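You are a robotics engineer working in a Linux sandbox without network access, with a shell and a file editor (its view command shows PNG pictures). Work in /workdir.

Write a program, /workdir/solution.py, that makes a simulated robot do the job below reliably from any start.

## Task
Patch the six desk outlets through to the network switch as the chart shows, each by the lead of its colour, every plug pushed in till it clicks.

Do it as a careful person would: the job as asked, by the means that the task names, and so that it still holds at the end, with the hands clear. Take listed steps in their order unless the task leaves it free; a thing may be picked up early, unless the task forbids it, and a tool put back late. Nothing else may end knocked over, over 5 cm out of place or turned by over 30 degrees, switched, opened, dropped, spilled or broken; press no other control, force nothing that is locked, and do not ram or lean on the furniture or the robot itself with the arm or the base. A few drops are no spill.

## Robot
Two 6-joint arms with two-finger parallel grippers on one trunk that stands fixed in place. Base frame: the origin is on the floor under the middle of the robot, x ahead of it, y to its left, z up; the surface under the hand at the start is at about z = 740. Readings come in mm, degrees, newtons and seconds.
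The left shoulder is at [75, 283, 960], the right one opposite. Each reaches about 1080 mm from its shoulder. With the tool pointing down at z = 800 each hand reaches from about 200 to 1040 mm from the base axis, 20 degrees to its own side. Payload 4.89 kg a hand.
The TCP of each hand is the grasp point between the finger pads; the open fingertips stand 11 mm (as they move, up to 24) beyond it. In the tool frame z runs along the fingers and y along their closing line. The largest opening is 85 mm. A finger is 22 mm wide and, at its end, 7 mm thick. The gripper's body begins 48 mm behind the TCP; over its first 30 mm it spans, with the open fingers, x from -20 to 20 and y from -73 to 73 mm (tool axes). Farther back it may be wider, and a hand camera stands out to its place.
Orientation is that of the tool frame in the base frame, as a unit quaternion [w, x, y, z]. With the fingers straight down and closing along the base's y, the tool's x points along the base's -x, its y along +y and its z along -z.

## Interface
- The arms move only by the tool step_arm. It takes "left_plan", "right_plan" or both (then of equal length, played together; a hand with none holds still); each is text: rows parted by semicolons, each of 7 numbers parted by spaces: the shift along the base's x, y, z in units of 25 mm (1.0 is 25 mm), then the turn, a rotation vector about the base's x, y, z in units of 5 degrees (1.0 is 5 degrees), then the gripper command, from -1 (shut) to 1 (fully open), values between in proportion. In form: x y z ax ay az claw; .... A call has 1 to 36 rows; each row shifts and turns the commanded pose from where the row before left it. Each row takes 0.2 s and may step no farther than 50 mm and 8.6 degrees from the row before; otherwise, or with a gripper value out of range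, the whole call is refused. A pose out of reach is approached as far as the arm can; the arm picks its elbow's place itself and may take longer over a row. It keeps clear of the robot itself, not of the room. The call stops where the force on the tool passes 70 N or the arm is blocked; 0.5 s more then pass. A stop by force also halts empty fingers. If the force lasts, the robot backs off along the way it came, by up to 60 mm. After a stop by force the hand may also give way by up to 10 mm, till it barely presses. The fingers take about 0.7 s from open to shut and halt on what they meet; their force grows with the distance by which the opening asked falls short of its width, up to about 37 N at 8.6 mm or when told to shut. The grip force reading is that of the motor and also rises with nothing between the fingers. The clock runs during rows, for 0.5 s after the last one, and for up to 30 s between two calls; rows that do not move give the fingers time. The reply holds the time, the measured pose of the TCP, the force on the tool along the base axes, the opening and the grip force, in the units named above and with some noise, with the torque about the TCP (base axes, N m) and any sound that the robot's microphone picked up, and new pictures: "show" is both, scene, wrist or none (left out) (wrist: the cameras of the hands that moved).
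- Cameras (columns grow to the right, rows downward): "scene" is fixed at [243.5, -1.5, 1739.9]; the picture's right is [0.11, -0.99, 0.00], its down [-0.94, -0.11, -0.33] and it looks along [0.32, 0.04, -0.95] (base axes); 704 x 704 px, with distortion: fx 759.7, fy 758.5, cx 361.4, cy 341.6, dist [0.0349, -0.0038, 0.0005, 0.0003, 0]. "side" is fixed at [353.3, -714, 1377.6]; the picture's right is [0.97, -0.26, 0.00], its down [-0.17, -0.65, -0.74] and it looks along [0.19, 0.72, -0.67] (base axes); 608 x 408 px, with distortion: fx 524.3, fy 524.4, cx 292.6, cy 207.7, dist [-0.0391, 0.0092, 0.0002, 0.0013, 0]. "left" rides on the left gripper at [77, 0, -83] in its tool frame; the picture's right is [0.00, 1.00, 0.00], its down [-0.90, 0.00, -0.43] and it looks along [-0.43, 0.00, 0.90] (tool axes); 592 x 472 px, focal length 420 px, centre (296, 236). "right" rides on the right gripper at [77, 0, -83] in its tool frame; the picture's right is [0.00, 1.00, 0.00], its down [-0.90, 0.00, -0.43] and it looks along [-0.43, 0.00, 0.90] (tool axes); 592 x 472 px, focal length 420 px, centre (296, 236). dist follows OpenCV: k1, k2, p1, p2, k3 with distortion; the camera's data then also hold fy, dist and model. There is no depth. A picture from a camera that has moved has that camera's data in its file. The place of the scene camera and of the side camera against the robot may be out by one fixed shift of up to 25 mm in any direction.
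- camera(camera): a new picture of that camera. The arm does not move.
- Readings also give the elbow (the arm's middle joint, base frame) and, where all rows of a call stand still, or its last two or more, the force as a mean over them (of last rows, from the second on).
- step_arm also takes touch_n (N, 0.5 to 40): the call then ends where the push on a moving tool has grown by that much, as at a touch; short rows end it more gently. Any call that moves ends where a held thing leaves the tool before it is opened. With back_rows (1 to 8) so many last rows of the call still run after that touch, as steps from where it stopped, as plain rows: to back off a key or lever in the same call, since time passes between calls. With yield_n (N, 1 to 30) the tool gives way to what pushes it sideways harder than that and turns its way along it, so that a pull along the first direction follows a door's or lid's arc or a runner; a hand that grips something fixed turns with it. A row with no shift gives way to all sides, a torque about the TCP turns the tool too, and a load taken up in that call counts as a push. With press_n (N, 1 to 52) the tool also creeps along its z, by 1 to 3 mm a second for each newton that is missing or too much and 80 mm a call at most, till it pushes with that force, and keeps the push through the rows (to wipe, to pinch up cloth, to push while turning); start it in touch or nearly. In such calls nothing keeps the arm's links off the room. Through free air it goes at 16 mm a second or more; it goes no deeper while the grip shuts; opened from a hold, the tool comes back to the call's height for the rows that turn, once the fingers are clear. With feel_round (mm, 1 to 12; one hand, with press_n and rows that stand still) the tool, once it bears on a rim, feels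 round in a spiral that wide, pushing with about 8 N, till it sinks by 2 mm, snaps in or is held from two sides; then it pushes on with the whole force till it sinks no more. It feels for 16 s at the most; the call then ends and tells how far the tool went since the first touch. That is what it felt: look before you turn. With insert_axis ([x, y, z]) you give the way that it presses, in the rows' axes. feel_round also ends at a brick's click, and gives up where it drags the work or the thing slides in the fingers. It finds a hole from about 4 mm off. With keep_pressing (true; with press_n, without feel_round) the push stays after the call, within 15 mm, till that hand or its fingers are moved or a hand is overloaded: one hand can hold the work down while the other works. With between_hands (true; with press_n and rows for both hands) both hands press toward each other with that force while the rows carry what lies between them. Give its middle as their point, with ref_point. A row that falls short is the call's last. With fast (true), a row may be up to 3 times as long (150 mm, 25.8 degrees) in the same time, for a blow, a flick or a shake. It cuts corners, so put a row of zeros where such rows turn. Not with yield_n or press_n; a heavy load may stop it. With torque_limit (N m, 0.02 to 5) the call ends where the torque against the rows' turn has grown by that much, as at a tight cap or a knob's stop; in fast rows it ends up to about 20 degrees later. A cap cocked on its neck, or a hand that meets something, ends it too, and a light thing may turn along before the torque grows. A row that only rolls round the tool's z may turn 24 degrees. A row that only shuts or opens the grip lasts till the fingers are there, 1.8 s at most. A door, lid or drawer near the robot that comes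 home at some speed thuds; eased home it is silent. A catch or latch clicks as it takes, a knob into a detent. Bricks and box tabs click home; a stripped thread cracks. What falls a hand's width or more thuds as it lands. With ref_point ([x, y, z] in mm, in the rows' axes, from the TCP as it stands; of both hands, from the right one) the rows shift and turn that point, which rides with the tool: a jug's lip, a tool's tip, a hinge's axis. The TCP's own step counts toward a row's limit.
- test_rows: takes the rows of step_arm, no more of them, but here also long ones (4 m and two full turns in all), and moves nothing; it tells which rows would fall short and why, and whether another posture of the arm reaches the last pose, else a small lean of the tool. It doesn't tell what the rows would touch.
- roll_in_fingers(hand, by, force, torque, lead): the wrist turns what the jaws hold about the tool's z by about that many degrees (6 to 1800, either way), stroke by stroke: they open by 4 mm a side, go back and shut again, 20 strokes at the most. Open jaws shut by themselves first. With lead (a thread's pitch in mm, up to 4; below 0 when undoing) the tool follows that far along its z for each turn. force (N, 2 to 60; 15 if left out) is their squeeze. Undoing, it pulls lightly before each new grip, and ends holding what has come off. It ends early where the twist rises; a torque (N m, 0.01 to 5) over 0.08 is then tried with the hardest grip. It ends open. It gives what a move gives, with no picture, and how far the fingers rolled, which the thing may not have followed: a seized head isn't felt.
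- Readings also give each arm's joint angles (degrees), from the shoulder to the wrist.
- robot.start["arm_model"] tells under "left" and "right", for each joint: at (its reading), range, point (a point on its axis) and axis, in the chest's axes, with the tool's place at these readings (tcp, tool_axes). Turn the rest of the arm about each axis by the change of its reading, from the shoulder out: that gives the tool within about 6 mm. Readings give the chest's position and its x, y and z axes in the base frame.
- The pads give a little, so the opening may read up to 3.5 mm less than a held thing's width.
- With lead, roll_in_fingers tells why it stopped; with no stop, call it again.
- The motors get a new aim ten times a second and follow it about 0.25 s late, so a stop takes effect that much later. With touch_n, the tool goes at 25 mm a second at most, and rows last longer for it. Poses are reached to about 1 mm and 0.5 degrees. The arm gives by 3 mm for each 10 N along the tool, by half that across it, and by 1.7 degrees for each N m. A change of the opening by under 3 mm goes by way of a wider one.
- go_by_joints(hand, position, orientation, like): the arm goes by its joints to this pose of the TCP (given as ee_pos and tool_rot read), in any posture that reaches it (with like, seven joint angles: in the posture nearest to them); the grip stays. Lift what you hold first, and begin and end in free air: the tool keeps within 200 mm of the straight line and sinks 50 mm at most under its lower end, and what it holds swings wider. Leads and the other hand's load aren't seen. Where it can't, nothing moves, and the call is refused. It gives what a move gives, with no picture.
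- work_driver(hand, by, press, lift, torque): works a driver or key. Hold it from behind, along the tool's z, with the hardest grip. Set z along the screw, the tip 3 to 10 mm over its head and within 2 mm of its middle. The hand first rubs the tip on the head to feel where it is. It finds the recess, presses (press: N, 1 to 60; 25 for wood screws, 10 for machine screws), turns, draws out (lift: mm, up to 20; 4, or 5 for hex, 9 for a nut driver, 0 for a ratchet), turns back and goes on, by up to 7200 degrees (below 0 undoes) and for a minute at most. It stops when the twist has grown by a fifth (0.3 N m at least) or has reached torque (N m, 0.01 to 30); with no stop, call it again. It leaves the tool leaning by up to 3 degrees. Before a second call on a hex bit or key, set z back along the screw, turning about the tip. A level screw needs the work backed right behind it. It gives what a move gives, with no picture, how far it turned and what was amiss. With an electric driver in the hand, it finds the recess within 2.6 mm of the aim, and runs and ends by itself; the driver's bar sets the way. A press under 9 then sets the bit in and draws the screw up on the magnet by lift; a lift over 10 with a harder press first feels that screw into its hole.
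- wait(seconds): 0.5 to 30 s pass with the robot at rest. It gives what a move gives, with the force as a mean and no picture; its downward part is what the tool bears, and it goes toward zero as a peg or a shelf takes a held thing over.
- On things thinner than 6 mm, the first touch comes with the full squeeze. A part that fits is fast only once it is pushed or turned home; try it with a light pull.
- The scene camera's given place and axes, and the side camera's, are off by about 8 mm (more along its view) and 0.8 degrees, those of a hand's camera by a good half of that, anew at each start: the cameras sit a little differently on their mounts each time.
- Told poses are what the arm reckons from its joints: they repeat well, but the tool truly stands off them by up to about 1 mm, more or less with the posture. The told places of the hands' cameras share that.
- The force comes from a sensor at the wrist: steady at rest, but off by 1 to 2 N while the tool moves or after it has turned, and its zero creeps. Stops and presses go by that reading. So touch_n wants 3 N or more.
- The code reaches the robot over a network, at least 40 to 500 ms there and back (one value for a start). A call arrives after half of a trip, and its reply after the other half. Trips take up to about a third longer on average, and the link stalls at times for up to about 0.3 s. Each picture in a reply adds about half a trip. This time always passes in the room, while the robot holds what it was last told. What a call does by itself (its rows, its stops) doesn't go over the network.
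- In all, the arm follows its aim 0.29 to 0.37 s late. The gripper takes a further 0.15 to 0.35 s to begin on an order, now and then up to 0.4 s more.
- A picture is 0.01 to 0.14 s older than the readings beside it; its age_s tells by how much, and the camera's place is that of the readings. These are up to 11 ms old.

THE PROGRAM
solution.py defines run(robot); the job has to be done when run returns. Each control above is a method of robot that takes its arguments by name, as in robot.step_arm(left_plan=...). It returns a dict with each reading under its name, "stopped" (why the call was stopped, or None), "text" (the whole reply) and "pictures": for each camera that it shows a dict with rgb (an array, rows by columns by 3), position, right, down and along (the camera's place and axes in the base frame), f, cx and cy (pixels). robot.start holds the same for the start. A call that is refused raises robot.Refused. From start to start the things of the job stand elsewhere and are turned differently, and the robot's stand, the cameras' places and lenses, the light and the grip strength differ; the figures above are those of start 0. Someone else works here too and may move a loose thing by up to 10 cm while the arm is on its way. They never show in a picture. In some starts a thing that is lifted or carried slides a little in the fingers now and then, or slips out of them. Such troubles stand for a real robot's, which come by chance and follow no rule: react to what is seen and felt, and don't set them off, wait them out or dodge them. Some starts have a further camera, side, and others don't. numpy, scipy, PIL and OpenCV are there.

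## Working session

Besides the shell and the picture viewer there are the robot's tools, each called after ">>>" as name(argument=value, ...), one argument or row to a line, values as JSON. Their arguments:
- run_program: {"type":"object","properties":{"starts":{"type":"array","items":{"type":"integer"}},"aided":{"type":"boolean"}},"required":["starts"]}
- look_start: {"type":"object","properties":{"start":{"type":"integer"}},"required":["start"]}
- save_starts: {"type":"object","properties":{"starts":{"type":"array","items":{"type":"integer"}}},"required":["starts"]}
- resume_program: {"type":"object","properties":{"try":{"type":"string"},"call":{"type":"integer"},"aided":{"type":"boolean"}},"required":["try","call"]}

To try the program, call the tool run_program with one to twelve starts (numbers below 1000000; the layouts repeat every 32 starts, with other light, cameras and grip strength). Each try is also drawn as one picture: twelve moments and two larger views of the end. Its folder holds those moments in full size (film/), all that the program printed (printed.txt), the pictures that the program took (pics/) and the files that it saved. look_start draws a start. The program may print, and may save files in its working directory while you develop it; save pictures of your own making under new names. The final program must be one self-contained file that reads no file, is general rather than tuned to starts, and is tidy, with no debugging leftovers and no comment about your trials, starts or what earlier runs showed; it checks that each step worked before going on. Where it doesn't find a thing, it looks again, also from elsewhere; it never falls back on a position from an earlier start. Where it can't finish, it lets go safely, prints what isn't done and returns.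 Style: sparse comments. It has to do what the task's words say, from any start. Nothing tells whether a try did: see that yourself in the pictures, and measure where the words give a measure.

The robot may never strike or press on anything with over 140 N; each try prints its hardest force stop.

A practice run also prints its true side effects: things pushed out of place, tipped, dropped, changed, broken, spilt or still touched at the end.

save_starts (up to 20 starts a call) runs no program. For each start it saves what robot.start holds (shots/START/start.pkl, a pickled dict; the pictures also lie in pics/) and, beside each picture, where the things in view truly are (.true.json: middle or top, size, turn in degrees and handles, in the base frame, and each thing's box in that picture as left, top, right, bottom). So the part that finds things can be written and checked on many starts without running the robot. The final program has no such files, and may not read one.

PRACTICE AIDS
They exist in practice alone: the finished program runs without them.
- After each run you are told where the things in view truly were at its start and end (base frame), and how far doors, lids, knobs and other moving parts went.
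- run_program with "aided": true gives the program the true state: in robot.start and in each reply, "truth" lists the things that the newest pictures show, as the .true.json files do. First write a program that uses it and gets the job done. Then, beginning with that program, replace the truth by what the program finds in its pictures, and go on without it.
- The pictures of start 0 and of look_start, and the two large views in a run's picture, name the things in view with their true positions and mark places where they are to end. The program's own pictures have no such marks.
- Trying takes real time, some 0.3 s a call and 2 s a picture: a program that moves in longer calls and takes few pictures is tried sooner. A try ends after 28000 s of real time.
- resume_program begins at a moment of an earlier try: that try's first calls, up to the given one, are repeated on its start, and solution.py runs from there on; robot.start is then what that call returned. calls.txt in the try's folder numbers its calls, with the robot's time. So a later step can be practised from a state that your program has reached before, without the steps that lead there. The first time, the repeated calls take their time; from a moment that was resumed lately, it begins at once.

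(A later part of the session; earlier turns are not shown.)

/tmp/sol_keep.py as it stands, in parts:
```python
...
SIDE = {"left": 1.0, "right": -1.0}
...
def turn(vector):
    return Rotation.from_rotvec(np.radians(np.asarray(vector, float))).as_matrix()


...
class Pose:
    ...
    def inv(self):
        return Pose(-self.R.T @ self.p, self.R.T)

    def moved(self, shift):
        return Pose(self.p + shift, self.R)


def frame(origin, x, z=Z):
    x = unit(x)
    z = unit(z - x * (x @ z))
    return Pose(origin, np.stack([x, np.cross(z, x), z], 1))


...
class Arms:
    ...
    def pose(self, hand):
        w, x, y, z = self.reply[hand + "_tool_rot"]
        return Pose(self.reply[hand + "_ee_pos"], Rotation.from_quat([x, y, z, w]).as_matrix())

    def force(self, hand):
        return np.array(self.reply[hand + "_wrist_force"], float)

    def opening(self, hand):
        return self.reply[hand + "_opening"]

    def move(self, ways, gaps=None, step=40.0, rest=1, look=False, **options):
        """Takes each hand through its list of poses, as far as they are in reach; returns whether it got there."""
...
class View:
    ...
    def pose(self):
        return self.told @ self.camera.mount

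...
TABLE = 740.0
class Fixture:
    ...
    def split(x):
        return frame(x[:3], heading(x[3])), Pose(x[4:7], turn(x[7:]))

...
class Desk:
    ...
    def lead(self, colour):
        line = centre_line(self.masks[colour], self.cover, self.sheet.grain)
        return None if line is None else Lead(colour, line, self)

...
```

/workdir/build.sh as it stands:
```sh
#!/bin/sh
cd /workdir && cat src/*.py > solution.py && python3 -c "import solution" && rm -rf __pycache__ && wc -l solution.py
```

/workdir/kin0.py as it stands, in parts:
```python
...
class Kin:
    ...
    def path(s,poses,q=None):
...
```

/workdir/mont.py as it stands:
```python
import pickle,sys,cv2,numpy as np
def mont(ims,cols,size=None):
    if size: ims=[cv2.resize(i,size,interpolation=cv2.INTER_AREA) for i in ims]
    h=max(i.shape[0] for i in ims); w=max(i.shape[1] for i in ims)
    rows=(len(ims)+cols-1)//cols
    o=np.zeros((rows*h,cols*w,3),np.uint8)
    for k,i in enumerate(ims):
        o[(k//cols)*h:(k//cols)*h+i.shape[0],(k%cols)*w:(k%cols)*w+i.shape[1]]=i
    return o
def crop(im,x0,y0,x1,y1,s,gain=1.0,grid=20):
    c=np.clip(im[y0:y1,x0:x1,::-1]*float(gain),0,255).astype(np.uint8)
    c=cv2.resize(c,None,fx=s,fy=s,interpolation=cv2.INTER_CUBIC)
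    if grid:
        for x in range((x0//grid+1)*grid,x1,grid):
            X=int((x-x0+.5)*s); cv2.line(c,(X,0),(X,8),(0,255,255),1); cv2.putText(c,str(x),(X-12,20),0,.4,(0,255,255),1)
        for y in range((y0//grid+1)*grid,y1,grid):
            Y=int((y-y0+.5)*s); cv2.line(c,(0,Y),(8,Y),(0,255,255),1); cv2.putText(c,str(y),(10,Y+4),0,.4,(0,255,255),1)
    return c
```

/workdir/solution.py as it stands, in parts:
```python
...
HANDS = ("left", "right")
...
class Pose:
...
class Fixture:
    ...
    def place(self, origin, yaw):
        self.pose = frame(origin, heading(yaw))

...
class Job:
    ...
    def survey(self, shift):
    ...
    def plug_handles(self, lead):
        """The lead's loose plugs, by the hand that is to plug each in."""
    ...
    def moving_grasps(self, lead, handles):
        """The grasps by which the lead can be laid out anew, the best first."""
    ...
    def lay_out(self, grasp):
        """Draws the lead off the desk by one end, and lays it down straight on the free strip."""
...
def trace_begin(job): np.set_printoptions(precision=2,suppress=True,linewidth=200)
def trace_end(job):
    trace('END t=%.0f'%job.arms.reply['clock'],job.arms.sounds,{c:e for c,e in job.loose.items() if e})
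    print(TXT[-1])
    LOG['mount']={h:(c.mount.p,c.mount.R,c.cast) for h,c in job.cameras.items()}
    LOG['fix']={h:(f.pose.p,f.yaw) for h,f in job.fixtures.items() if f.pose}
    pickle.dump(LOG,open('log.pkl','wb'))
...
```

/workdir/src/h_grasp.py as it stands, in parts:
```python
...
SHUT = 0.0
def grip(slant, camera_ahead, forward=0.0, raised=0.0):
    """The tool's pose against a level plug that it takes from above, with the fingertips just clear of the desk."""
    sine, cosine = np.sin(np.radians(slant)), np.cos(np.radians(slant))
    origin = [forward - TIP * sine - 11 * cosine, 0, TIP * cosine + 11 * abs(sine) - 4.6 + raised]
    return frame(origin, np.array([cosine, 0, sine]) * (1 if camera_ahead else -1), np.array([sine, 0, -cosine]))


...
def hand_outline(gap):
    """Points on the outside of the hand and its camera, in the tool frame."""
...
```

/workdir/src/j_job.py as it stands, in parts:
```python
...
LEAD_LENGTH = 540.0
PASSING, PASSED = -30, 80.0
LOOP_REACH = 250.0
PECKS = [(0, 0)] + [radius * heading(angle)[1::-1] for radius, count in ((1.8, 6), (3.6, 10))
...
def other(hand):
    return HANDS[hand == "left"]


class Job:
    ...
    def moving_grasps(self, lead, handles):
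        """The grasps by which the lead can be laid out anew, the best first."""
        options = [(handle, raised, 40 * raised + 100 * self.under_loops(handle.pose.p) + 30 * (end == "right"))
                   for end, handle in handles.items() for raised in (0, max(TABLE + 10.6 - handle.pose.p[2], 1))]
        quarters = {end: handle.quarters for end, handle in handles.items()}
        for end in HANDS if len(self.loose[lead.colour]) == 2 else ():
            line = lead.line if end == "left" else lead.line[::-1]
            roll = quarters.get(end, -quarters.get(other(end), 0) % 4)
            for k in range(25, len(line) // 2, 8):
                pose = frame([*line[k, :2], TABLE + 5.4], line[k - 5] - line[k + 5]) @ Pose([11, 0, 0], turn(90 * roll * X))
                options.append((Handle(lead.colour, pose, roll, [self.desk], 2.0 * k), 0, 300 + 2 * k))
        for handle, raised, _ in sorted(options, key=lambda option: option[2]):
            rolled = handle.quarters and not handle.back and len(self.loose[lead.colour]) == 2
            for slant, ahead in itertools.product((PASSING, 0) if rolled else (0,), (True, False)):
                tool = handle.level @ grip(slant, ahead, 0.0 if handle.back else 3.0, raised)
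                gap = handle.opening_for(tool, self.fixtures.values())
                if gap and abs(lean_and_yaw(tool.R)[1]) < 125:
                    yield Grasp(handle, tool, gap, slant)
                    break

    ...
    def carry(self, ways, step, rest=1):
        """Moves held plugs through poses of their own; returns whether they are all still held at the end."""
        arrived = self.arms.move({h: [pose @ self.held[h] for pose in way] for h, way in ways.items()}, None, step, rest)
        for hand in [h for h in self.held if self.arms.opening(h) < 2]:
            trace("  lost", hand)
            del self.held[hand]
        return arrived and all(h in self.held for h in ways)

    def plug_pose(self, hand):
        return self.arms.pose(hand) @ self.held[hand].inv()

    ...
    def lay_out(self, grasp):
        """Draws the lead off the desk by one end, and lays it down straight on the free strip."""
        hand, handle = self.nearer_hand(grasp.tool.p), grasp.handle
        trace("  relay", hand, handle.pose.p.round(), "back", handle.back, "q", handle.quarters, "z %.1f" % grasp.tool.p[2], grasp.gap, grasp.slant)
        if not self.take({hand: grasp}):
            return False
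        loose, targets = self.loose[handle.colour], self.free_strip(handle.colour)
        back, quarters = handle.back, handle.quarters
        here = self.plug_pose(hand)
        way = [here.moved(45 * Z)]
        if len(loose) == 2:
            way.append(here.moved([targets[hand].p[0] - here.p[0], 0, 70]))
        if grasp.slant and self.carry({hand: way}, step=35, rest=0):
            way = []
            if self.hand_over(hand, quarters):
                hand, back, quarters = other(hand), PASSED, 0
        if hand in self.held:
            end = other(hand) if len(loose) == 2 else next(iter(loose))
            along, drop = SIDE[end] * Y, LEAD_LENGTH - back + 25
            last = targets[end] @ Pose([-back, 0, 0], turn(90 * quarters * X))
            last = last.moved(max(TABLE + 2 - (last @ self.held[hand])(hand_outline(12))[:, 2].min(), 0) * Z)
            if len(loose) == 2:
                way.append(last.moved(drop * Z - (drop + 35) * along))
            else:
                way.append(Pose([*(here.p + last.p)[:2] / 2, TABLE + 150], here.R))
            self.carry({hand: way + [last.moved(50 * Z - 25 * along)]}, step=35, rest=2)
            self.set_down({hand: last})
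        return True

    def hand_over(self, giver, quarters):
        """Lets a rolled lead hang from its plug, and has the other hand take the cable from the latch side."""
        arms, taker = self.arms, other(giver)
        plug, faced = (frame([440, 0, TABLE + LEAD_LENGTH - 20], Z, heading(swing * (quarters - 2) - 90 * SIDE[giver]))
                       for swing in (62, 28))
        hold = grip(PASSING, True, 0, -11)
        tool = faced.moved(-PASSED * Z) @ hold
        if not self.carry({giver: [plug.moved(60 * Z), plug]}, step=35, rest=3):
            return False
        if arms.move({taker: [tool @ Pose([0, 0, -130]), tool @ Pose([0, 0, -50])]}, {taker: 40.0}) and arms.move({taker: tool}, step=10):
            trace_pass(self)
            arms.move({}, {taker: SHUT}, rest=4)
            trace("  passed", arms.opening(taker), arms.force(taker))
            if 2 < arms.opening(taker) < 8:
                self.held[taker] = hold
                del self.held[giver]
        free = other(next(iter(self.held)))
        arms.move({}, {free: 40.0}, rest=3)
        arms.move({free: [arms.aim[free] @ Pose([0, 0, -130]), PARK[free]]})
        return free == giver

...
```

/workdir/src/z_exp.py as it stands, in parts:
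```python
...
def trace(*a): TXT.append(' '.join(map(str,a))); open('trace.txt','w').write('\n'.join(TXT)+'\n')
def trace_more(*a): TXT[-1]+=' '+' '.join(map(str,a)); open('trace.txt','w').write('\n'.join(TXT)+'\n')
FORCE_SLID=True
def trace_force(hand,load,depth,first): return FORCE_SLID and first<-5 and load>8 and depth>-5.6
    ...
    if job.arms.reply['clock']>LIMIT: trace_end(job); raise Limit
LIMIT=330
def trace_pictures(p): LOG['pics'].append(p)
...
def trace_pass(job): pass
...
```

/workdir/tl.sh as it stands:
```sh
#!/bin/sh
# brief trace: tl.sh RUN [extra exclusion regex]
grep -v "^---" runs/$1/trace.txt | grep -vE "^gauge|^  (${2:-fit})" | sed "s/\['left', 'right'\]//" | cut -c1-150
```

View /workdir/tmp/a.png

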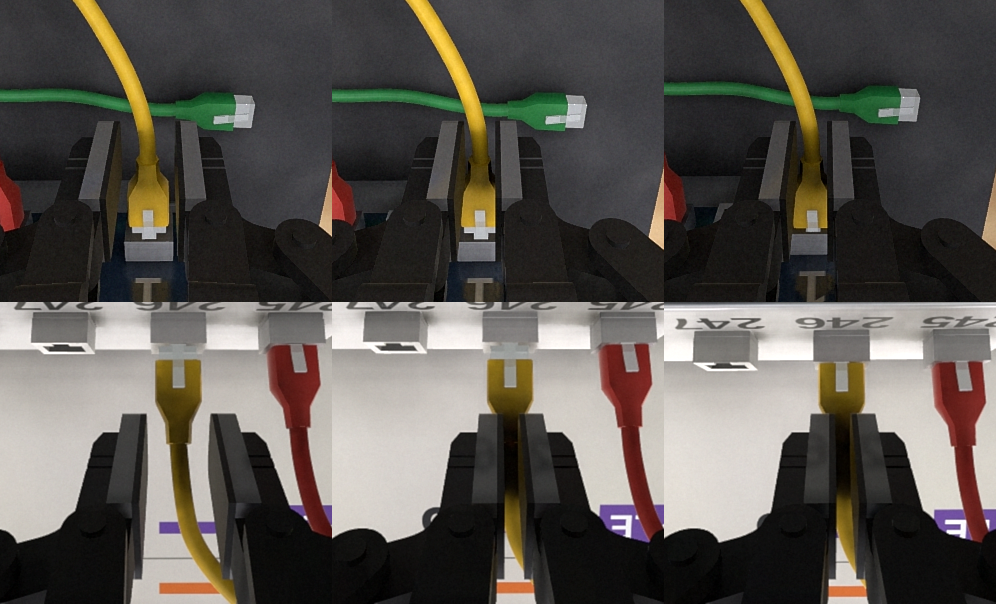

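```bash
cd /workdir && sed -i 's/^FORCE_SLID=True/FORCE_SLID=False/; s/^LIMIT=330/LIMIT=1600/' src/z_exp.py && grep -n -B1 "orange  " runs/019_start46/trace.txt | grep -v fit | head -20; ls runs/019_start46; ls runs/019_start46/pics | head -5; cat dev.py | head -40
```

```text
calls.txt
desk015.jpg
desk036.jpg
desk085.jpg
desk124.jpg
desk145.jpg
desk184.jpg
desk205.jpg
desk226.jpg
desk265.jpg
desk295.jpg
desk325.jpg
desk355.jpg
desk385.jpg
desk415.jpg
desk445.jpg
desk483.jpg
film
film.png
log.pkl
pics
printed.txt
solution.py
trace.txt
000_left.json
000_left.png
000_right.json
000_right.png
000_scene.json
import glob,pickle,json,sys,time
for _f in sorted(glob.glob('/workdir/src/*.py')): exec(compile(open(_f).read(),_f,'exec'))
from mont import mont
np.set_printoptions(precision=2,suppress=True,linewidth=200)
def u8(im,g=1): return np.clip(im[...,::-1]*g,0,255).astype(np.uint8).copy()
S8=[1,5,6,13,15,16,19,20,23,25,26,31]
def log8(s): return pickle.load(open(f'/workdir/runs/008_start{s}/log.pkl','rb'))
def picof(path):
    d=json.load(open(path[:-4]+'.json')); d['rgb']=cv2.imread(path)[...,::-1]; return d
def trace(*a): print(*a)
def survey8(s):
    L=log8(s); cams={h:Camera() for h in HANDS}
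    for h in HANDS: cams[h].balance([r['pictures'][h] for r in L[:2]])
    return cams,[View(r['pictures'][h],cams[h]) for r in L[:2] for h in HANDS],L
BGR={'red':(0,0,255),'orange':(0,140,255),'yellow':(0,255,255),'green':(0,255,0),'blue':(255,120,0),'purple':(255,0,200)}
def drawdesk(desk,views,leads):
    im=u8(desk.sheet.draw(views),1.3)
    for l in leads:
        if l is None: continue
        cv2.polylines(im,[desk.sheet.pixel(l.line).round().astype(np.int32)],False,(255,255,255),1)
        for p in l.plugs.values():
            if p is not None:
                a,b=desk.sheet.pixel(p([[0,0,0],[25,0,0]])).round().astype(int); cv2.arrowedLine(im,tuple(a),tuple(b),BGR[l.colour],1)
    return im
S9=[0,1,5,13,15,19,25,26]
def load9(s):
    meta,P=pickle.load(open(f'/workdir/runs/009_start{s}/log.pkl','rb'))
    cams={h:Camera() for h in HANDS}
    for h in HANDS: p,R,c=meta['mount'][h]; cams[h].mount=Pose(p,R); cams[h].cast=c
    sw,ou=new_switch(),new_outlets(); sw.place(*meta['fix']['left']); ou.place(*meta['fix']['right'])
    return meta,[{h:View(p[h],cams[h]) for h in p} for p in P],sw,ou
def loadrun(run):
    L=pickle.load(open(f'/workdir/runs/{run}/log.pkl','rb'))
    cams={h:Camera() for h in HANDS}
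    for h in HANDS: p,R,c=L['mount'][h]; cams[h].mount=Pose(p,R); cams[h].cast=c
    sw,ou=new_switch(),new_outlets(); sw.place(*L['fix']['left']); ou.place(*L['fix']['right'])
    return L,(lambda i,h:View(L['pics'][i][h],cams[h])),sw,ou
```

```bash
cd /workdir && python3 - <<'EOF'
import cv2,numpy as np,pickle
from mont import mont
ims=[cv2.imread('runs/019_start46/desk%d.jpg'%n) for n in (265,295,325,355,385,445)]
print(ims[0].shape)
cv2.imwrite('tmp/a.png',mont(ims,2,(780,int(780*ims[0].shape[0]/ims[0].shape[1]))))
L=pickle.load(open('runs/019_start46/log.pkl','rb')); print(L['fix']); print(L['mount'])
EOF
grep -n -E "^--- call|orange  " runs/019_start46/trace.txt | grep -v fit | tail -18 | tr '\n' ' '; ls runs/019_start46/pics | head -8
```

```text
(681, 1041, 3)
{'left': (array([754.70707601, 125.87299592, 785.96140549]), -0.09461696111407458), 'right': (array([ 784.31326121, -184.33287508,  779.82918665]), 0.09398913082477929)}
{'left': (array([ 4.61432975, -6.26312127,  7.33870906]), array([[ 9.99997774e-01,  4.66729606e-04,  2.05753757e-03],
       [-4.64992574e-04,  9.99999535e-01, -8.44626049e-04],
       [-2.05793083e-03,  8.43667429e-04,  9.99997527e-01]]), array([1.0812777, 0.9686094, 0.9501128], dtype=float32)), 'right': (array([ 0.9936856 , -4.115984  , -2.77565386]), array([[ 9.99983882e-01, -4.37627096e-03, -3.61730192e-03],
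       [ 4.37314965e-03,  9.99990059e-01, -8.70342494e-04],
       [ 3.62107482e-03,  8.54509463e-04,  9.99993079e-01]]), array([1.05286   , 0.98419714, 0.96294284], dtype=float32))}
3:--- call 11 10:--- call 32 24:--- call 81 36:--- call 120 42:--- call 141 54:--- call 180 61:--- call 201 69:--- call 222 81:--- call 261 89:--- call 291 97:--- call 321 105:--- call 351 113:--- call 381 121:--- call 411 129:--- call 441 141:--- call 479 000_left.json
000_left.png
000_right.json
000_right.png
000_scene.json
000_scene.png
000_side.json
000_side.png
```

View /workdir/tmp/a.png

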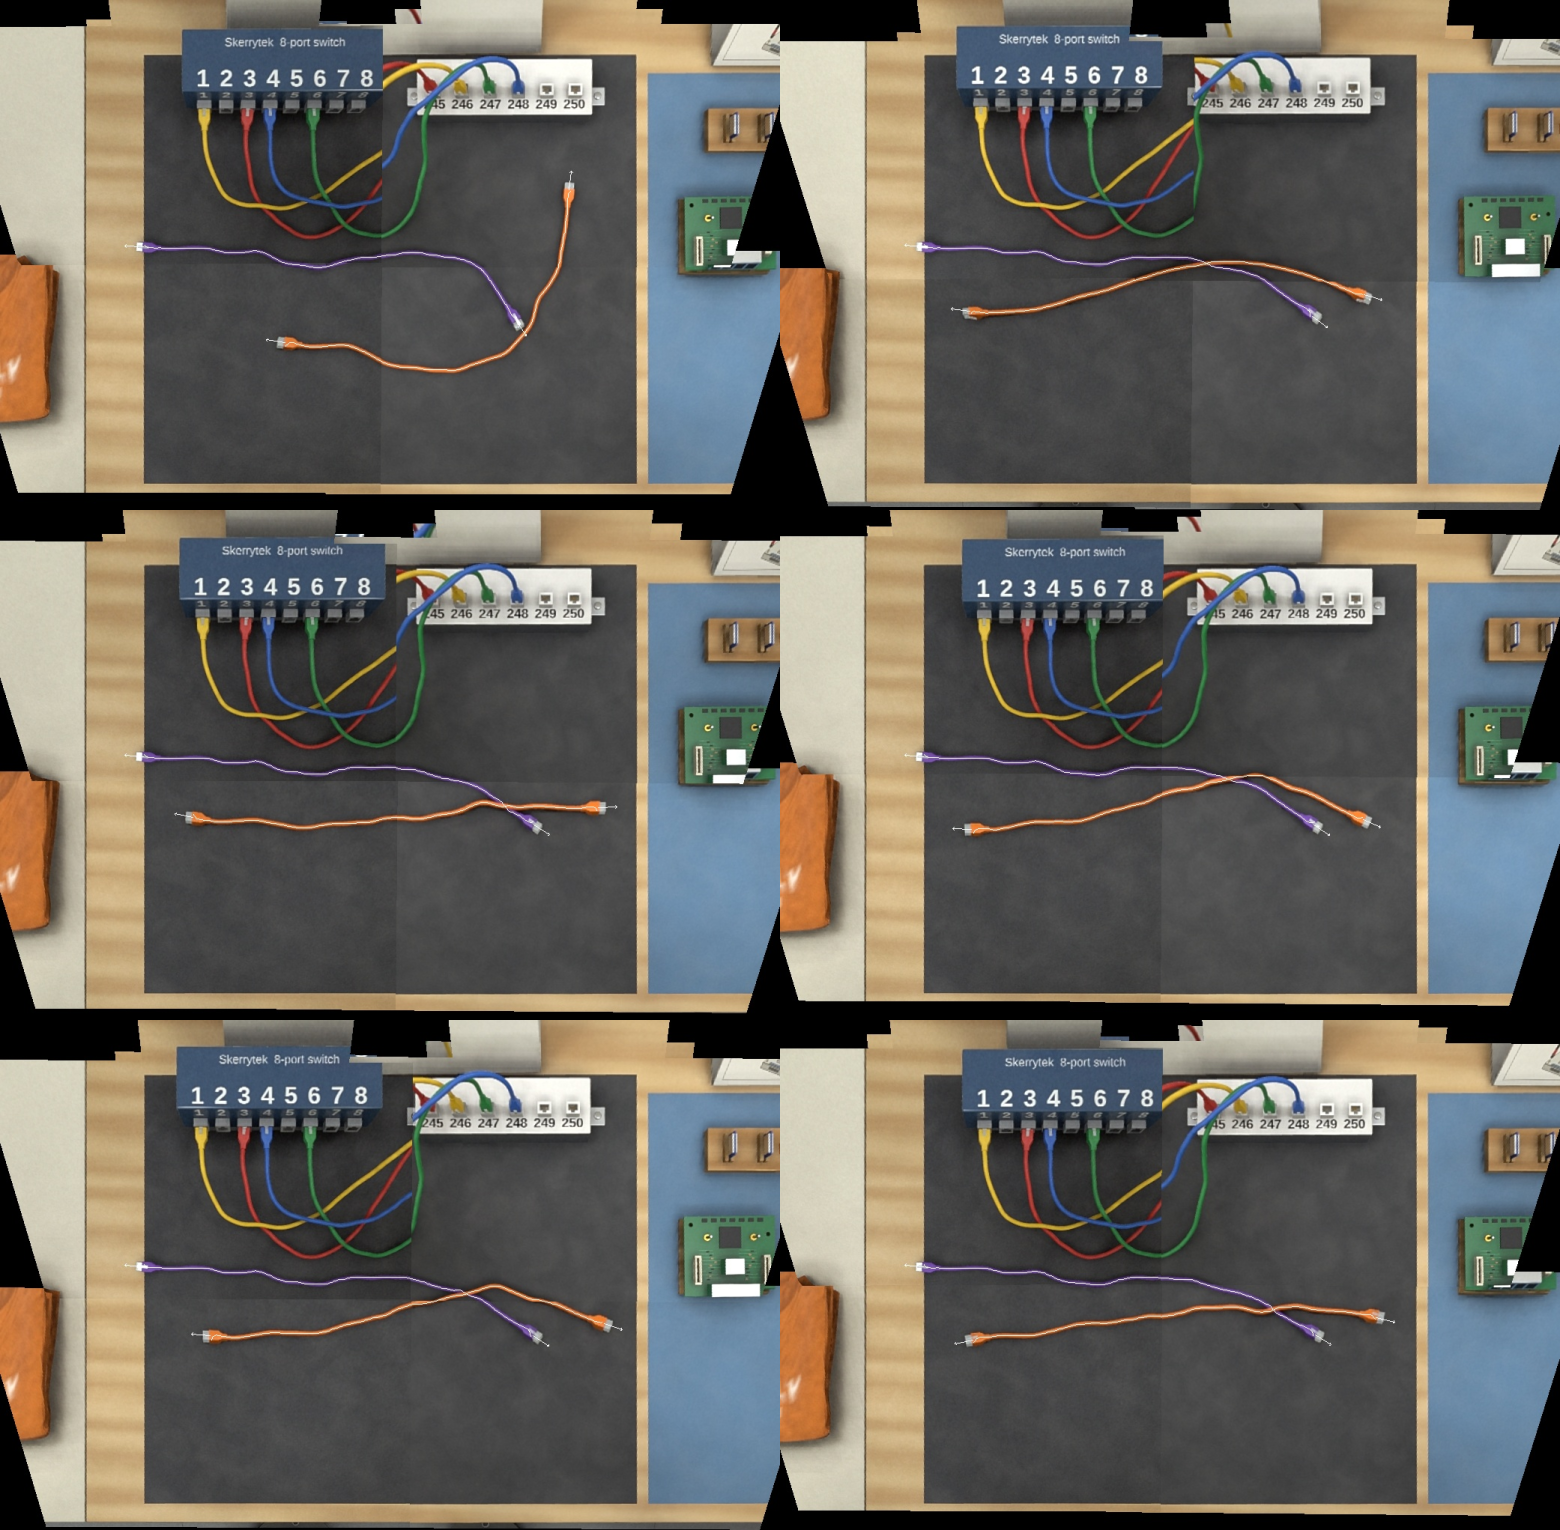

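```bash
cd /workdir && cat > mkexp.py <<'EOF'
import sys,pickle,subprocess
run,body=sys.argv[1],open(sys.argv[2]).read()
subprocess.run('./build.sh')
L=pickle.load(open(f'runs/{run}/log.pkl','rb'))
fix={h:(list(map(float,v[0])),float(v[1])) for h,v in L['fix'].items()}
mount={h:[x.tolist() for x in v] for h,v in L['mount'].items()}
s=open('solution.py').read()+f'''
def resumed(robot,done):
    job=Job(robot); trace_begin(job)
    for h,(p,y) in {fix!r}.items(): job.fixtures[h].place(np.array(p),y)
    for h,(p,R,c) in {mount!r}.items(): job.cameras[h].mount=Pose(p,R); job.cameras[h].cast=np.float32(c)
    job.jacks={{c:dict(left=p-1,right=o) for o,(c,p) in enumerate(zip(["red","yellow","green","blue","orange","purple"],[3,1,6,4,8,5]))}}
    job.loose={{c:set() if c in done else set(HANDS) for c in job.jacks}}
    return job
'''+body
open('solution.py','w').write(s)
EOF
cat > tmp/e1.py <<'EOF'
def run(robot):
    job=resumed(robot,['red','yellow','green','blue'])
    arms=job.arms
    leads=job.survey(0); lead=leads['orange']
    g=next(job.moving_grasps(lead,job.plug_handles(lead)))
    take=job.take
    def take_(gr):
        r=take(gr)
        play=arms.play
        def play_(track,**o):
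            ok=True
            for k in range(0,len(track)-1,9):
                o['show']='both' if 'touch_n' not in o else 'none'
                ok=play(track[k:k+10],**o)
                if not ok: break
            return ok
        arms.play=play_
        return r
    job.take=take_
    job.lay_out(g)
    del arms.play
    leads=job.survey(0); job.plug_handles(leads['orange'])
    trace_end(job)
EOF
python3 mkexp.py 019_start46 tmp/e1.py
```

```text
1297 solution.py
```

>>> resume_program(
  try="019_start46",
  call=351,
)

```text
start 46: the program ran to its end; ended at 805 s after 48 calls; force stops 0; side effects: none; picture: runs/022_start46/film.png
truly, at the start (base frame, mm): patch lead middle [686.0, -84.0, 743.0]; patch plug middle [709.0, 179.0, 745.0], turned 180.0 degrees; patch plug middle [643.0, -345.0, 745.0], turned -9.0 degrees; patch lead middle [494.0, -90.0, 743.0]; patch plug middle [465.0, 173.0, 745.0], turned -174.0 degrees; patch plug middle [524.0, -354.0, 745.0], turned 6.0 degrees; patch lead middle [708.0, -4.0, 747.0]; patch plug middle [728.0, 259.0, 745.0], turned -175.0 degrees; patch plug middle [643.0, -258.0, 747.0], turned -23.0 degrees; patch lead middle [656.0, -87.0, 745.0]; patch plug middle [607.0, 172.0, 745.0], turned -168.0 degrees; patch plug middle [706.0, -346.0, 746.0], turned 17.0 degrees; patch lead middle [667.0, -14.0, 746.0]; patch plug middle [668.0, 251.0, 745.0], turned -179.0 degrees; patch plug middle [676.0, -277.0, 747.0], turned 8.0 degrees; patch lead middle [569.0, 24.0, 743.0]
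truly, at the end (base frame, mm): patch lead middle [685.0, 39.0, 790.0]; patch plug middle [784.0, -97.0, 787.0], turned -91.0 degrees; patch plug middle [747.0, 165.0, 787.0], turned 86.0 degrees; patch lead middle [702.0, 48.0, 801.0]; patch plug middle [747.0, 216.0, 787.0], turned 90.0 degrees; patch plug middle [784.0, -132.0, 787.0], turned -90.0 degrees; patch lead middle [685.0, -43.0, 790.0]; patch plug middle [784.0, -167.0, 787.0], turned -90.0 degrees; patch plug middle [747.0, 86.0, 787.0], turned 90.0 degrees; patch lead middle [704.0, -30.0, 810.0]; patch plug middle [747.0, 138.0, 787.0], turned 91.0 degrees; patch plug middle [783.0, -202.0, 787.0], turned -90.0 degrees; patch lead middle [546.0, -26.0, 746.0]; patch plug middle [524.0, -276.0, 747.0], turned -136.0 degrees; patch plug middle [502.0, 232.0, 747.0], turned -85.0 degrees; patch lead middle [568.0, 31.0, 743.0]
END t=805 {'snap': 0, 'pop': 0} {'orange': {'right', 'left'}, 'purple': {'right', 'left'}}
```

```bash
cd /workdir && ./tl.sh 022_start46 "xx"; ls runs/022_start46/pics/*png | sed 's/.*\///' | tr '\n' ' '
```

```text
  fit orange [492.5 236.8 746.   93.2  -1.7   2.8] [62, 47, 10, 43]
  fit orange [ 504.1 -287.1  745.5 -115.9   -0.6    1.9] [60, 56, 11, 58]
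  relay left [492. 237. 745.] back 0.0 q 2 z 767.1 27.7 -30
  at [0.1 0.  0. ]
  shut [(13.7, 39.1)]
  passed 3.6 [ 0.7  0.1 -0.3]
  fit orange [502.5 239.3 746.   90.3   1.   -1.1] [119, 21, 60, 11]
  fit orange [ 521.6 -281.1  746.  -117.9    2.7    0.3] [127, 10, 58, 19]
END t=805 {'snap': 0, 'pop': 0} {'orange': {'right', 'left'}, 'purple': {'right', 'left'}}
401_left.png 401_right.png 403_left.png 403_right.png 406_left.png 406_right.png 408_left.png 408_right.png 414_left.png 414_scene.png 416_left.png 416_scene.png 417_left.png 417_scene.png 418_left.png 418_scene.png 419_left.png 419_scene.png 421_right.png 421_scene.png 422_right.png 422_scene.png 423_right.png 423_scene.png 424_right.png 424_scene.png 425_right.png 425_scene.png 426_left.png 426_scene.png 428_left.png 428_scene.png 429_left.png 429_scene.png 430_left.png 430_scene.png 432_right.png 432_scene.png 433_right.png 433_scene.png 434_right.png 434_scene.png 435_right.png 435_scene.png 436_right.png 436_scene.png 438_right.png 438_scene.png 440_right.png 440_scene.png 442_left.png 442_right.png 444_left.png 444_right.png 446_left.png 446_right.png 448_left.png 448_right.png 
```

```bash
cd /workdir && python3 - <<'EOF'
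import cv2,numpy as np
from mont import mont
fs='419_left 423_right 424_right 425_right 426_left 432_right 433_right 434_right 435_right 436_right 438_right 440_right'.split()
ims=[cv2.putText(np.clip(cv2.imread('runs/022_start46/pics/%s.png'%f)*1.2,0,255).astype(np.uint8),f,(5,25),0,.9,(0,255,255),2) for f in fs]
cv2.imwrite('tmp/a.png',mont(ims,4,(400,319)))
fs='425 430 432 433 434 435 436 438'.split()
ims=[cv2.putText(cv2.imread('runs/022_start46/pics/%s_scene.png'%f)[150:620,60:640].copy(),f,(5,25),0,.9,(0,255,255),2) for f in fs]
cv2.imwrite('tmp/b.png',mont(ims,4,(420,340)))
EOF
```

```text
(no output)
```

View /workdir/tmp/a.png

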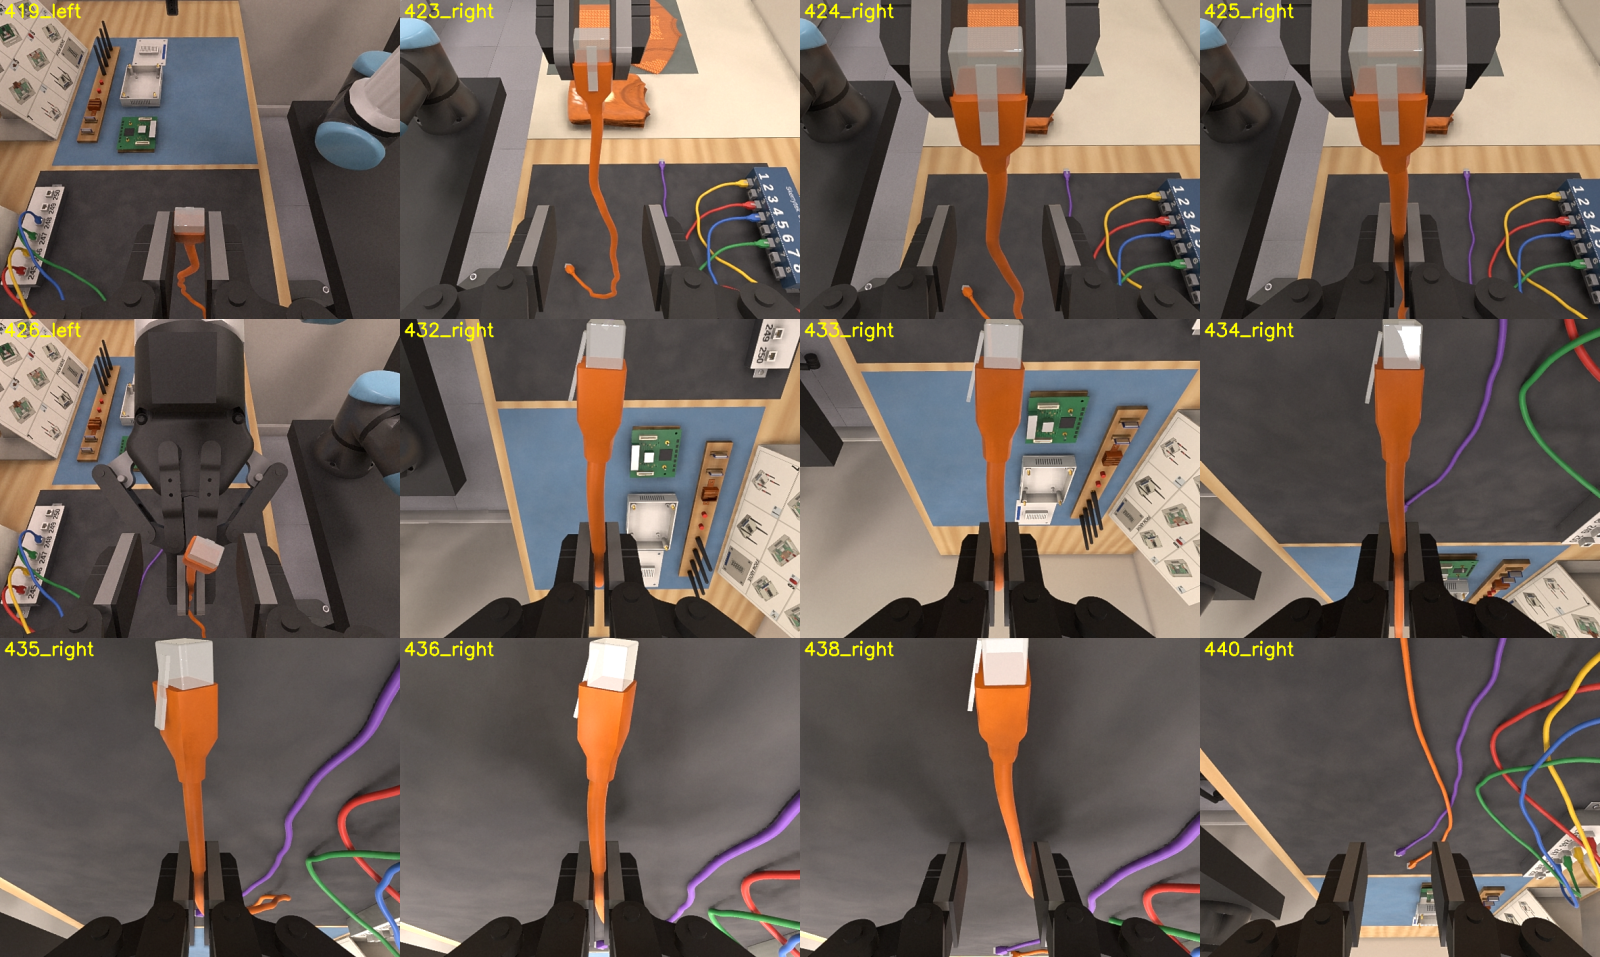

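View /workdir/tmp/b.png

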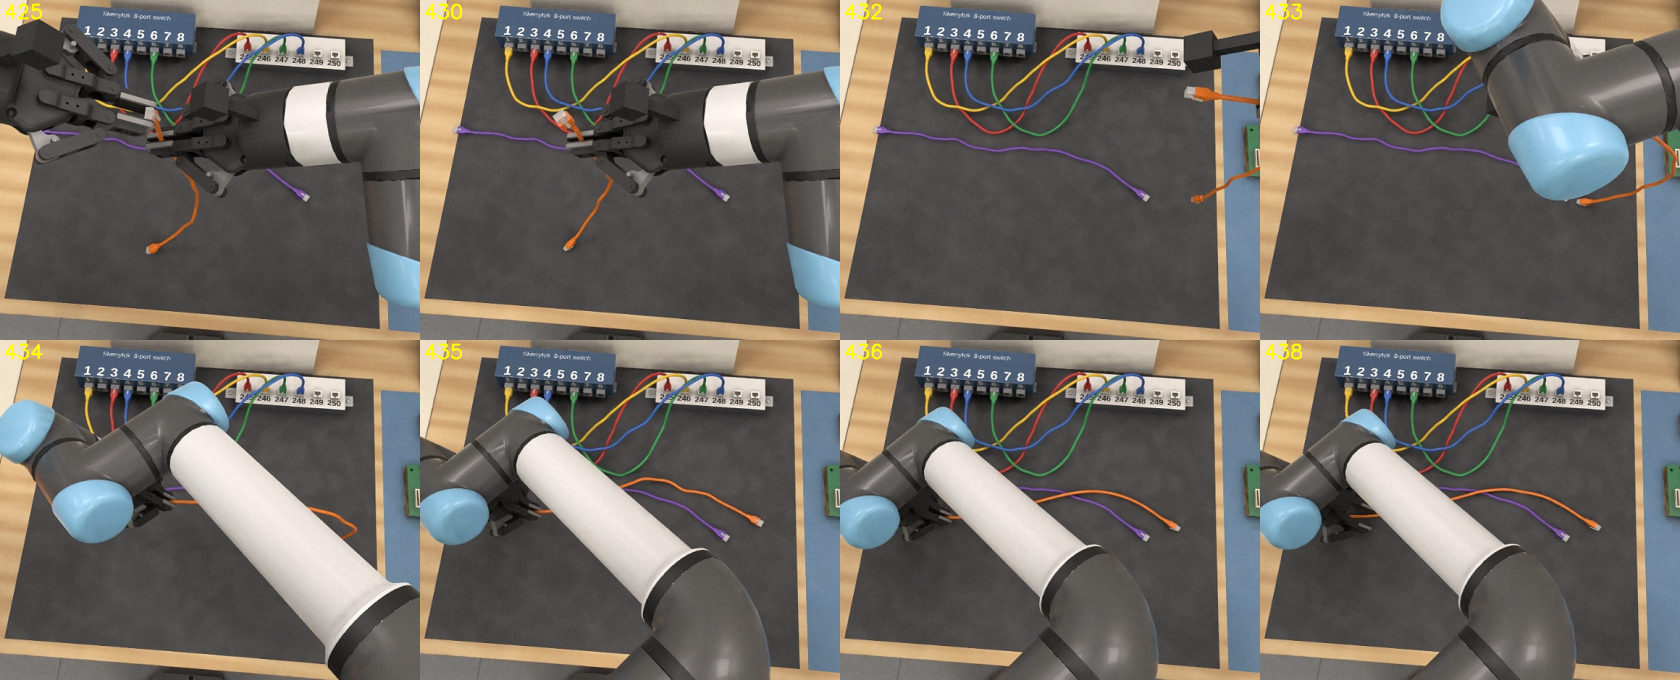

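```bash
cd /workdir && cp -r src tmp/src_v21 && python3 - <<'EOF'
s=open('src/j_job.py').read()
def rep(a,b):
    global s
    assert s.count(a)==1,a
    s=s.replace(a,b)
rep("PASSING, PASSED = -30, 80.0\n","PASSING = 45\n")
rep('''            rolled = handle.quarters and not handle.back and len(self.loose[lead.colour]) == 2
            for slant, ahead in itertools.product((PASSING, 0) if rolled else (0,), (True, False)):
                tool = handle.level @ grip(slant, ahead, 0.0 if handle.back else 3.0, raised)
''','''            upturned = handle.quarters == 2 and not handle.back and len(self.loose[lead.colour]) == 2
            for slant, ahead in [(PASSING, True)] * upturned + [(0, True), (0, False)]:
                tool = handle.level @ grip(slant, ahead, 0.0 if handle.back else 3.0 + raised * bool(slant), raised)
''')
rep('''        back, quarters = handle.back, handle.quarters
''','''        back, roll = handle.back, 90 * handle.quarters if handle.back else (0, 40, 180, -40)[handle.quarters]
''')
rep('''            if self.hand_over(hand, quarters):
                hand, back, quarters = other(hand), PASSED, 0
''','''            if self.hand_over(hand):
                hand, roll = other(hand), 0
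''')
rep("turn(90 * quarters * X))\n            last = last.moved(max(TABLE + 2 - (last @ self.held[hand])(hand_outline(12))","turn(roll * X))\n            last = last.moved(max(TABLE + 2 - (last @ self.held[hand])(hand_outline(30))")
a=s.index("    def hand_over("); b=s.index("        free = other(next(iter(self.held)))")
s=s[:a]+'''    def hand_over(self, giver):
        """Passes a plug that lay latch down to the other hand; each holds one corner of the boot."""
        arms, taker = self.arms, other(giver)
        plug = frame([520, 0, TABLE + LEAD_LENGTH - 40], turn(30 * Y) @ X, SIDE[taker] * Y)
        hold = grip(PASSING, True, 17.0)
        if not self.carry({giver: [plug.moved(40 * Z), plug]}, step=35, rest=3):
            return False
        tool = self.plug_pose(giver) @ hold
        if arms.move({taker: [tool @ Pose([0, 0, -130]), tool @ Pose([0, 0, -40])]}, {taker: 30.0}, rest=2) and arms.move({taker: tool}, step=8):
            trace_pass(self)
            arms.move({}, {taker: SHUT}, rest=4)
            trace("  passed", arms.opening(taker), arms.force(taker), (tool.inv() @ arms.pose(taker)).p)
            if 11 < arms.opening(taker) < 15:
                self.held[taker] = hold
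                del self.held[giver]
'''+s[b:]
rep("arms.move({}, {free: 40.0}, rest=3)","arms.move({}, {free: 30.0}, rest=3)")
open('src/j_job.py','w').write(s)
EOF
python3 mkexp.py 019_start46 tmp/e1.py
```

```text
1296 solution.py
```

>>> resume_program(
  try="019_start46",
  call=351,
)

```text
start 46: the program ran to its end; ended at 810 s after 50 calls; force stops 0; side effects: none; picture: runs/023_start46/film.png
truly, at the start (base frame, mm): patch lead middle [686.0, -84.0, 743.0]; patch plug middle [709.0, 179.0, 745.0], turned 180.0 degrees; patch plug middle [643.0, -345.0, 745.0], turned -9.0 degrees; patch lead middle [494.0, -90.0, 743.0]; patch plug middle [465.0, 173.0, 745.0], turned -174.0 degrees; patch plug middle [524.0, -354.0, 745.0], turned 6.0 degrees; patch lead middle [708.0, -4.0, 747.0]; patch plug middle [728.0, 259.0, 745.0], turned -175.0 degrees; patch plug middle [643.0, -258.0, 747.0], turned -23.0 degrees; patch lead middle [656.0, -87.0, 745.0]; patch plug middle [607.0, 172.0, 745.0], turned -168.0 degrees; patch plug middle [706.0, -346.0, 746.0], turned 17.0 degrees; patch lead middle [667.0, -14.0, 746.0]; patch plug middle [668.0, 251.0, 745.0], turned -179.0 degrees; patch plug middle [676.0, -277.0, 747.0], turned 8.0 degrees; patch lead middle [569.0, 24.0, 743.0]
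truly, at the end (base frame, mm): patch lead middle [685.0, 39.0, 790.0]; patch plug middle [784.0, -97.0, 787.0], turned -91.0 degrees; patch plug middle [747.0, 165.0, 787.0], turned 86.0 degrees; patch lead middle [702.0, 48.0, 801.0]; patch plug middle [747.0, 216.0, 787.0], turned 90.0 degrees; patch plug middle [784.0, -132.0, 787.0], turned -90.0 degrees; patch lead middle [686.0, -42.0, 788.0]; patch plug middle [784.0, -167.0, 787.0], turned -90.0 degrees; patch plug middle [747.0, 86.0, 787.0], turned 90.0 degrees; patch lead middle [703.0, -30.0, 807.0]; patch plug middle [747.0, 138.0, 787.0], turned 91.0 degrees; patch plug middle [783.0, -202.0, 787.0], turned -90.0 degrees; patch lead middle [595.0, -2.0, 750.0]; patch plug middle [660.0, -253.0, 745.0], turned 7.0 degrees; patch plug middle [529.0, 215.0, 747.0], turned 133.0 degrees; patch lead middle [568.0, 31.0, 743.0]
END t=810 {'snap': 0, 'pop': 0} {'orange': {'right', 'left'}, 'purple': {'right', 'left'}}
```

```bash
cd /workdir && cat > seq.py <<'EOF'
import cv2,numpy as np,glob,sys,os
from mont import mont
run=sys.argv[1]
sc=sorted(glob.glob(f'runs/{run}/pics/*_scene.png'))
sc=[f for f in sc if not os.path.basename(f).startswith('000')]
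lo,hi=(int(sys.argv[2]),int(sys.argv[3])) if len(sys.argv)>3 else (0,9999)
ims=[]
for f in sc:
    n=os.path.basename(f)[:3]
    if not lo<=int(n)<=hi: continue
    w=[g for g in glob.glob(f'runs/{run}/pics/{n}_*.png') if 'left' in g or 'right' in g][0]
    a=cv2.resize(cv2.imread(f)[130:640,30:670],(270,215),interpolation=cv2.INTER_AREA)
    b=cv2.resize(np.clip(cv2.imread(w)*1.2,0,255).astype(np.uint8),(270,215),interpolation=cv2.INTER_AREA)
    ims.append(cv2.putText(np.vstack([a,b]),os.path.basename(w)[:5],(5,20),0,.6,(0,255,255),2))
cv2.imwrite('tmp/a.png',mont(ims,6)); print(len(ims))
EOF
./tl.sh 023_start46 "xx"; python3 seq.py 023_start46 418 445
```

```text
  fit orange [492.5 236.7 745.7  93.2  -1.5   2.8] [61, 48, 11, 44]
  fit orange [ 504.1 -286.9  745.5 -115.8   -0.7    1.4] [61, 57, 12, 60]
  relay left [492. 237. 745.] back 0.0 q 2 z 765.5 27.7 45
  at [0.  0.8 0.1]
  shut [(13.7, 38.9)]
  passed 13.7 [-1.  -1.5  0.7] [ 0.8   0.08 -0.45]
  fit orange [535.1 220.5 747.1  41.9  -5.2  15.6] [22, 106, 77, 127]
  fit orange [ 661.  -258.4  745.1  -82.5    1.4    1.7] [14, 104, 73, 99]
END t=810 {'snap': 0, 'pop': 0} {'orange': {'right', 'left'}, 'purple': {'right', 'left'}}
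19
```

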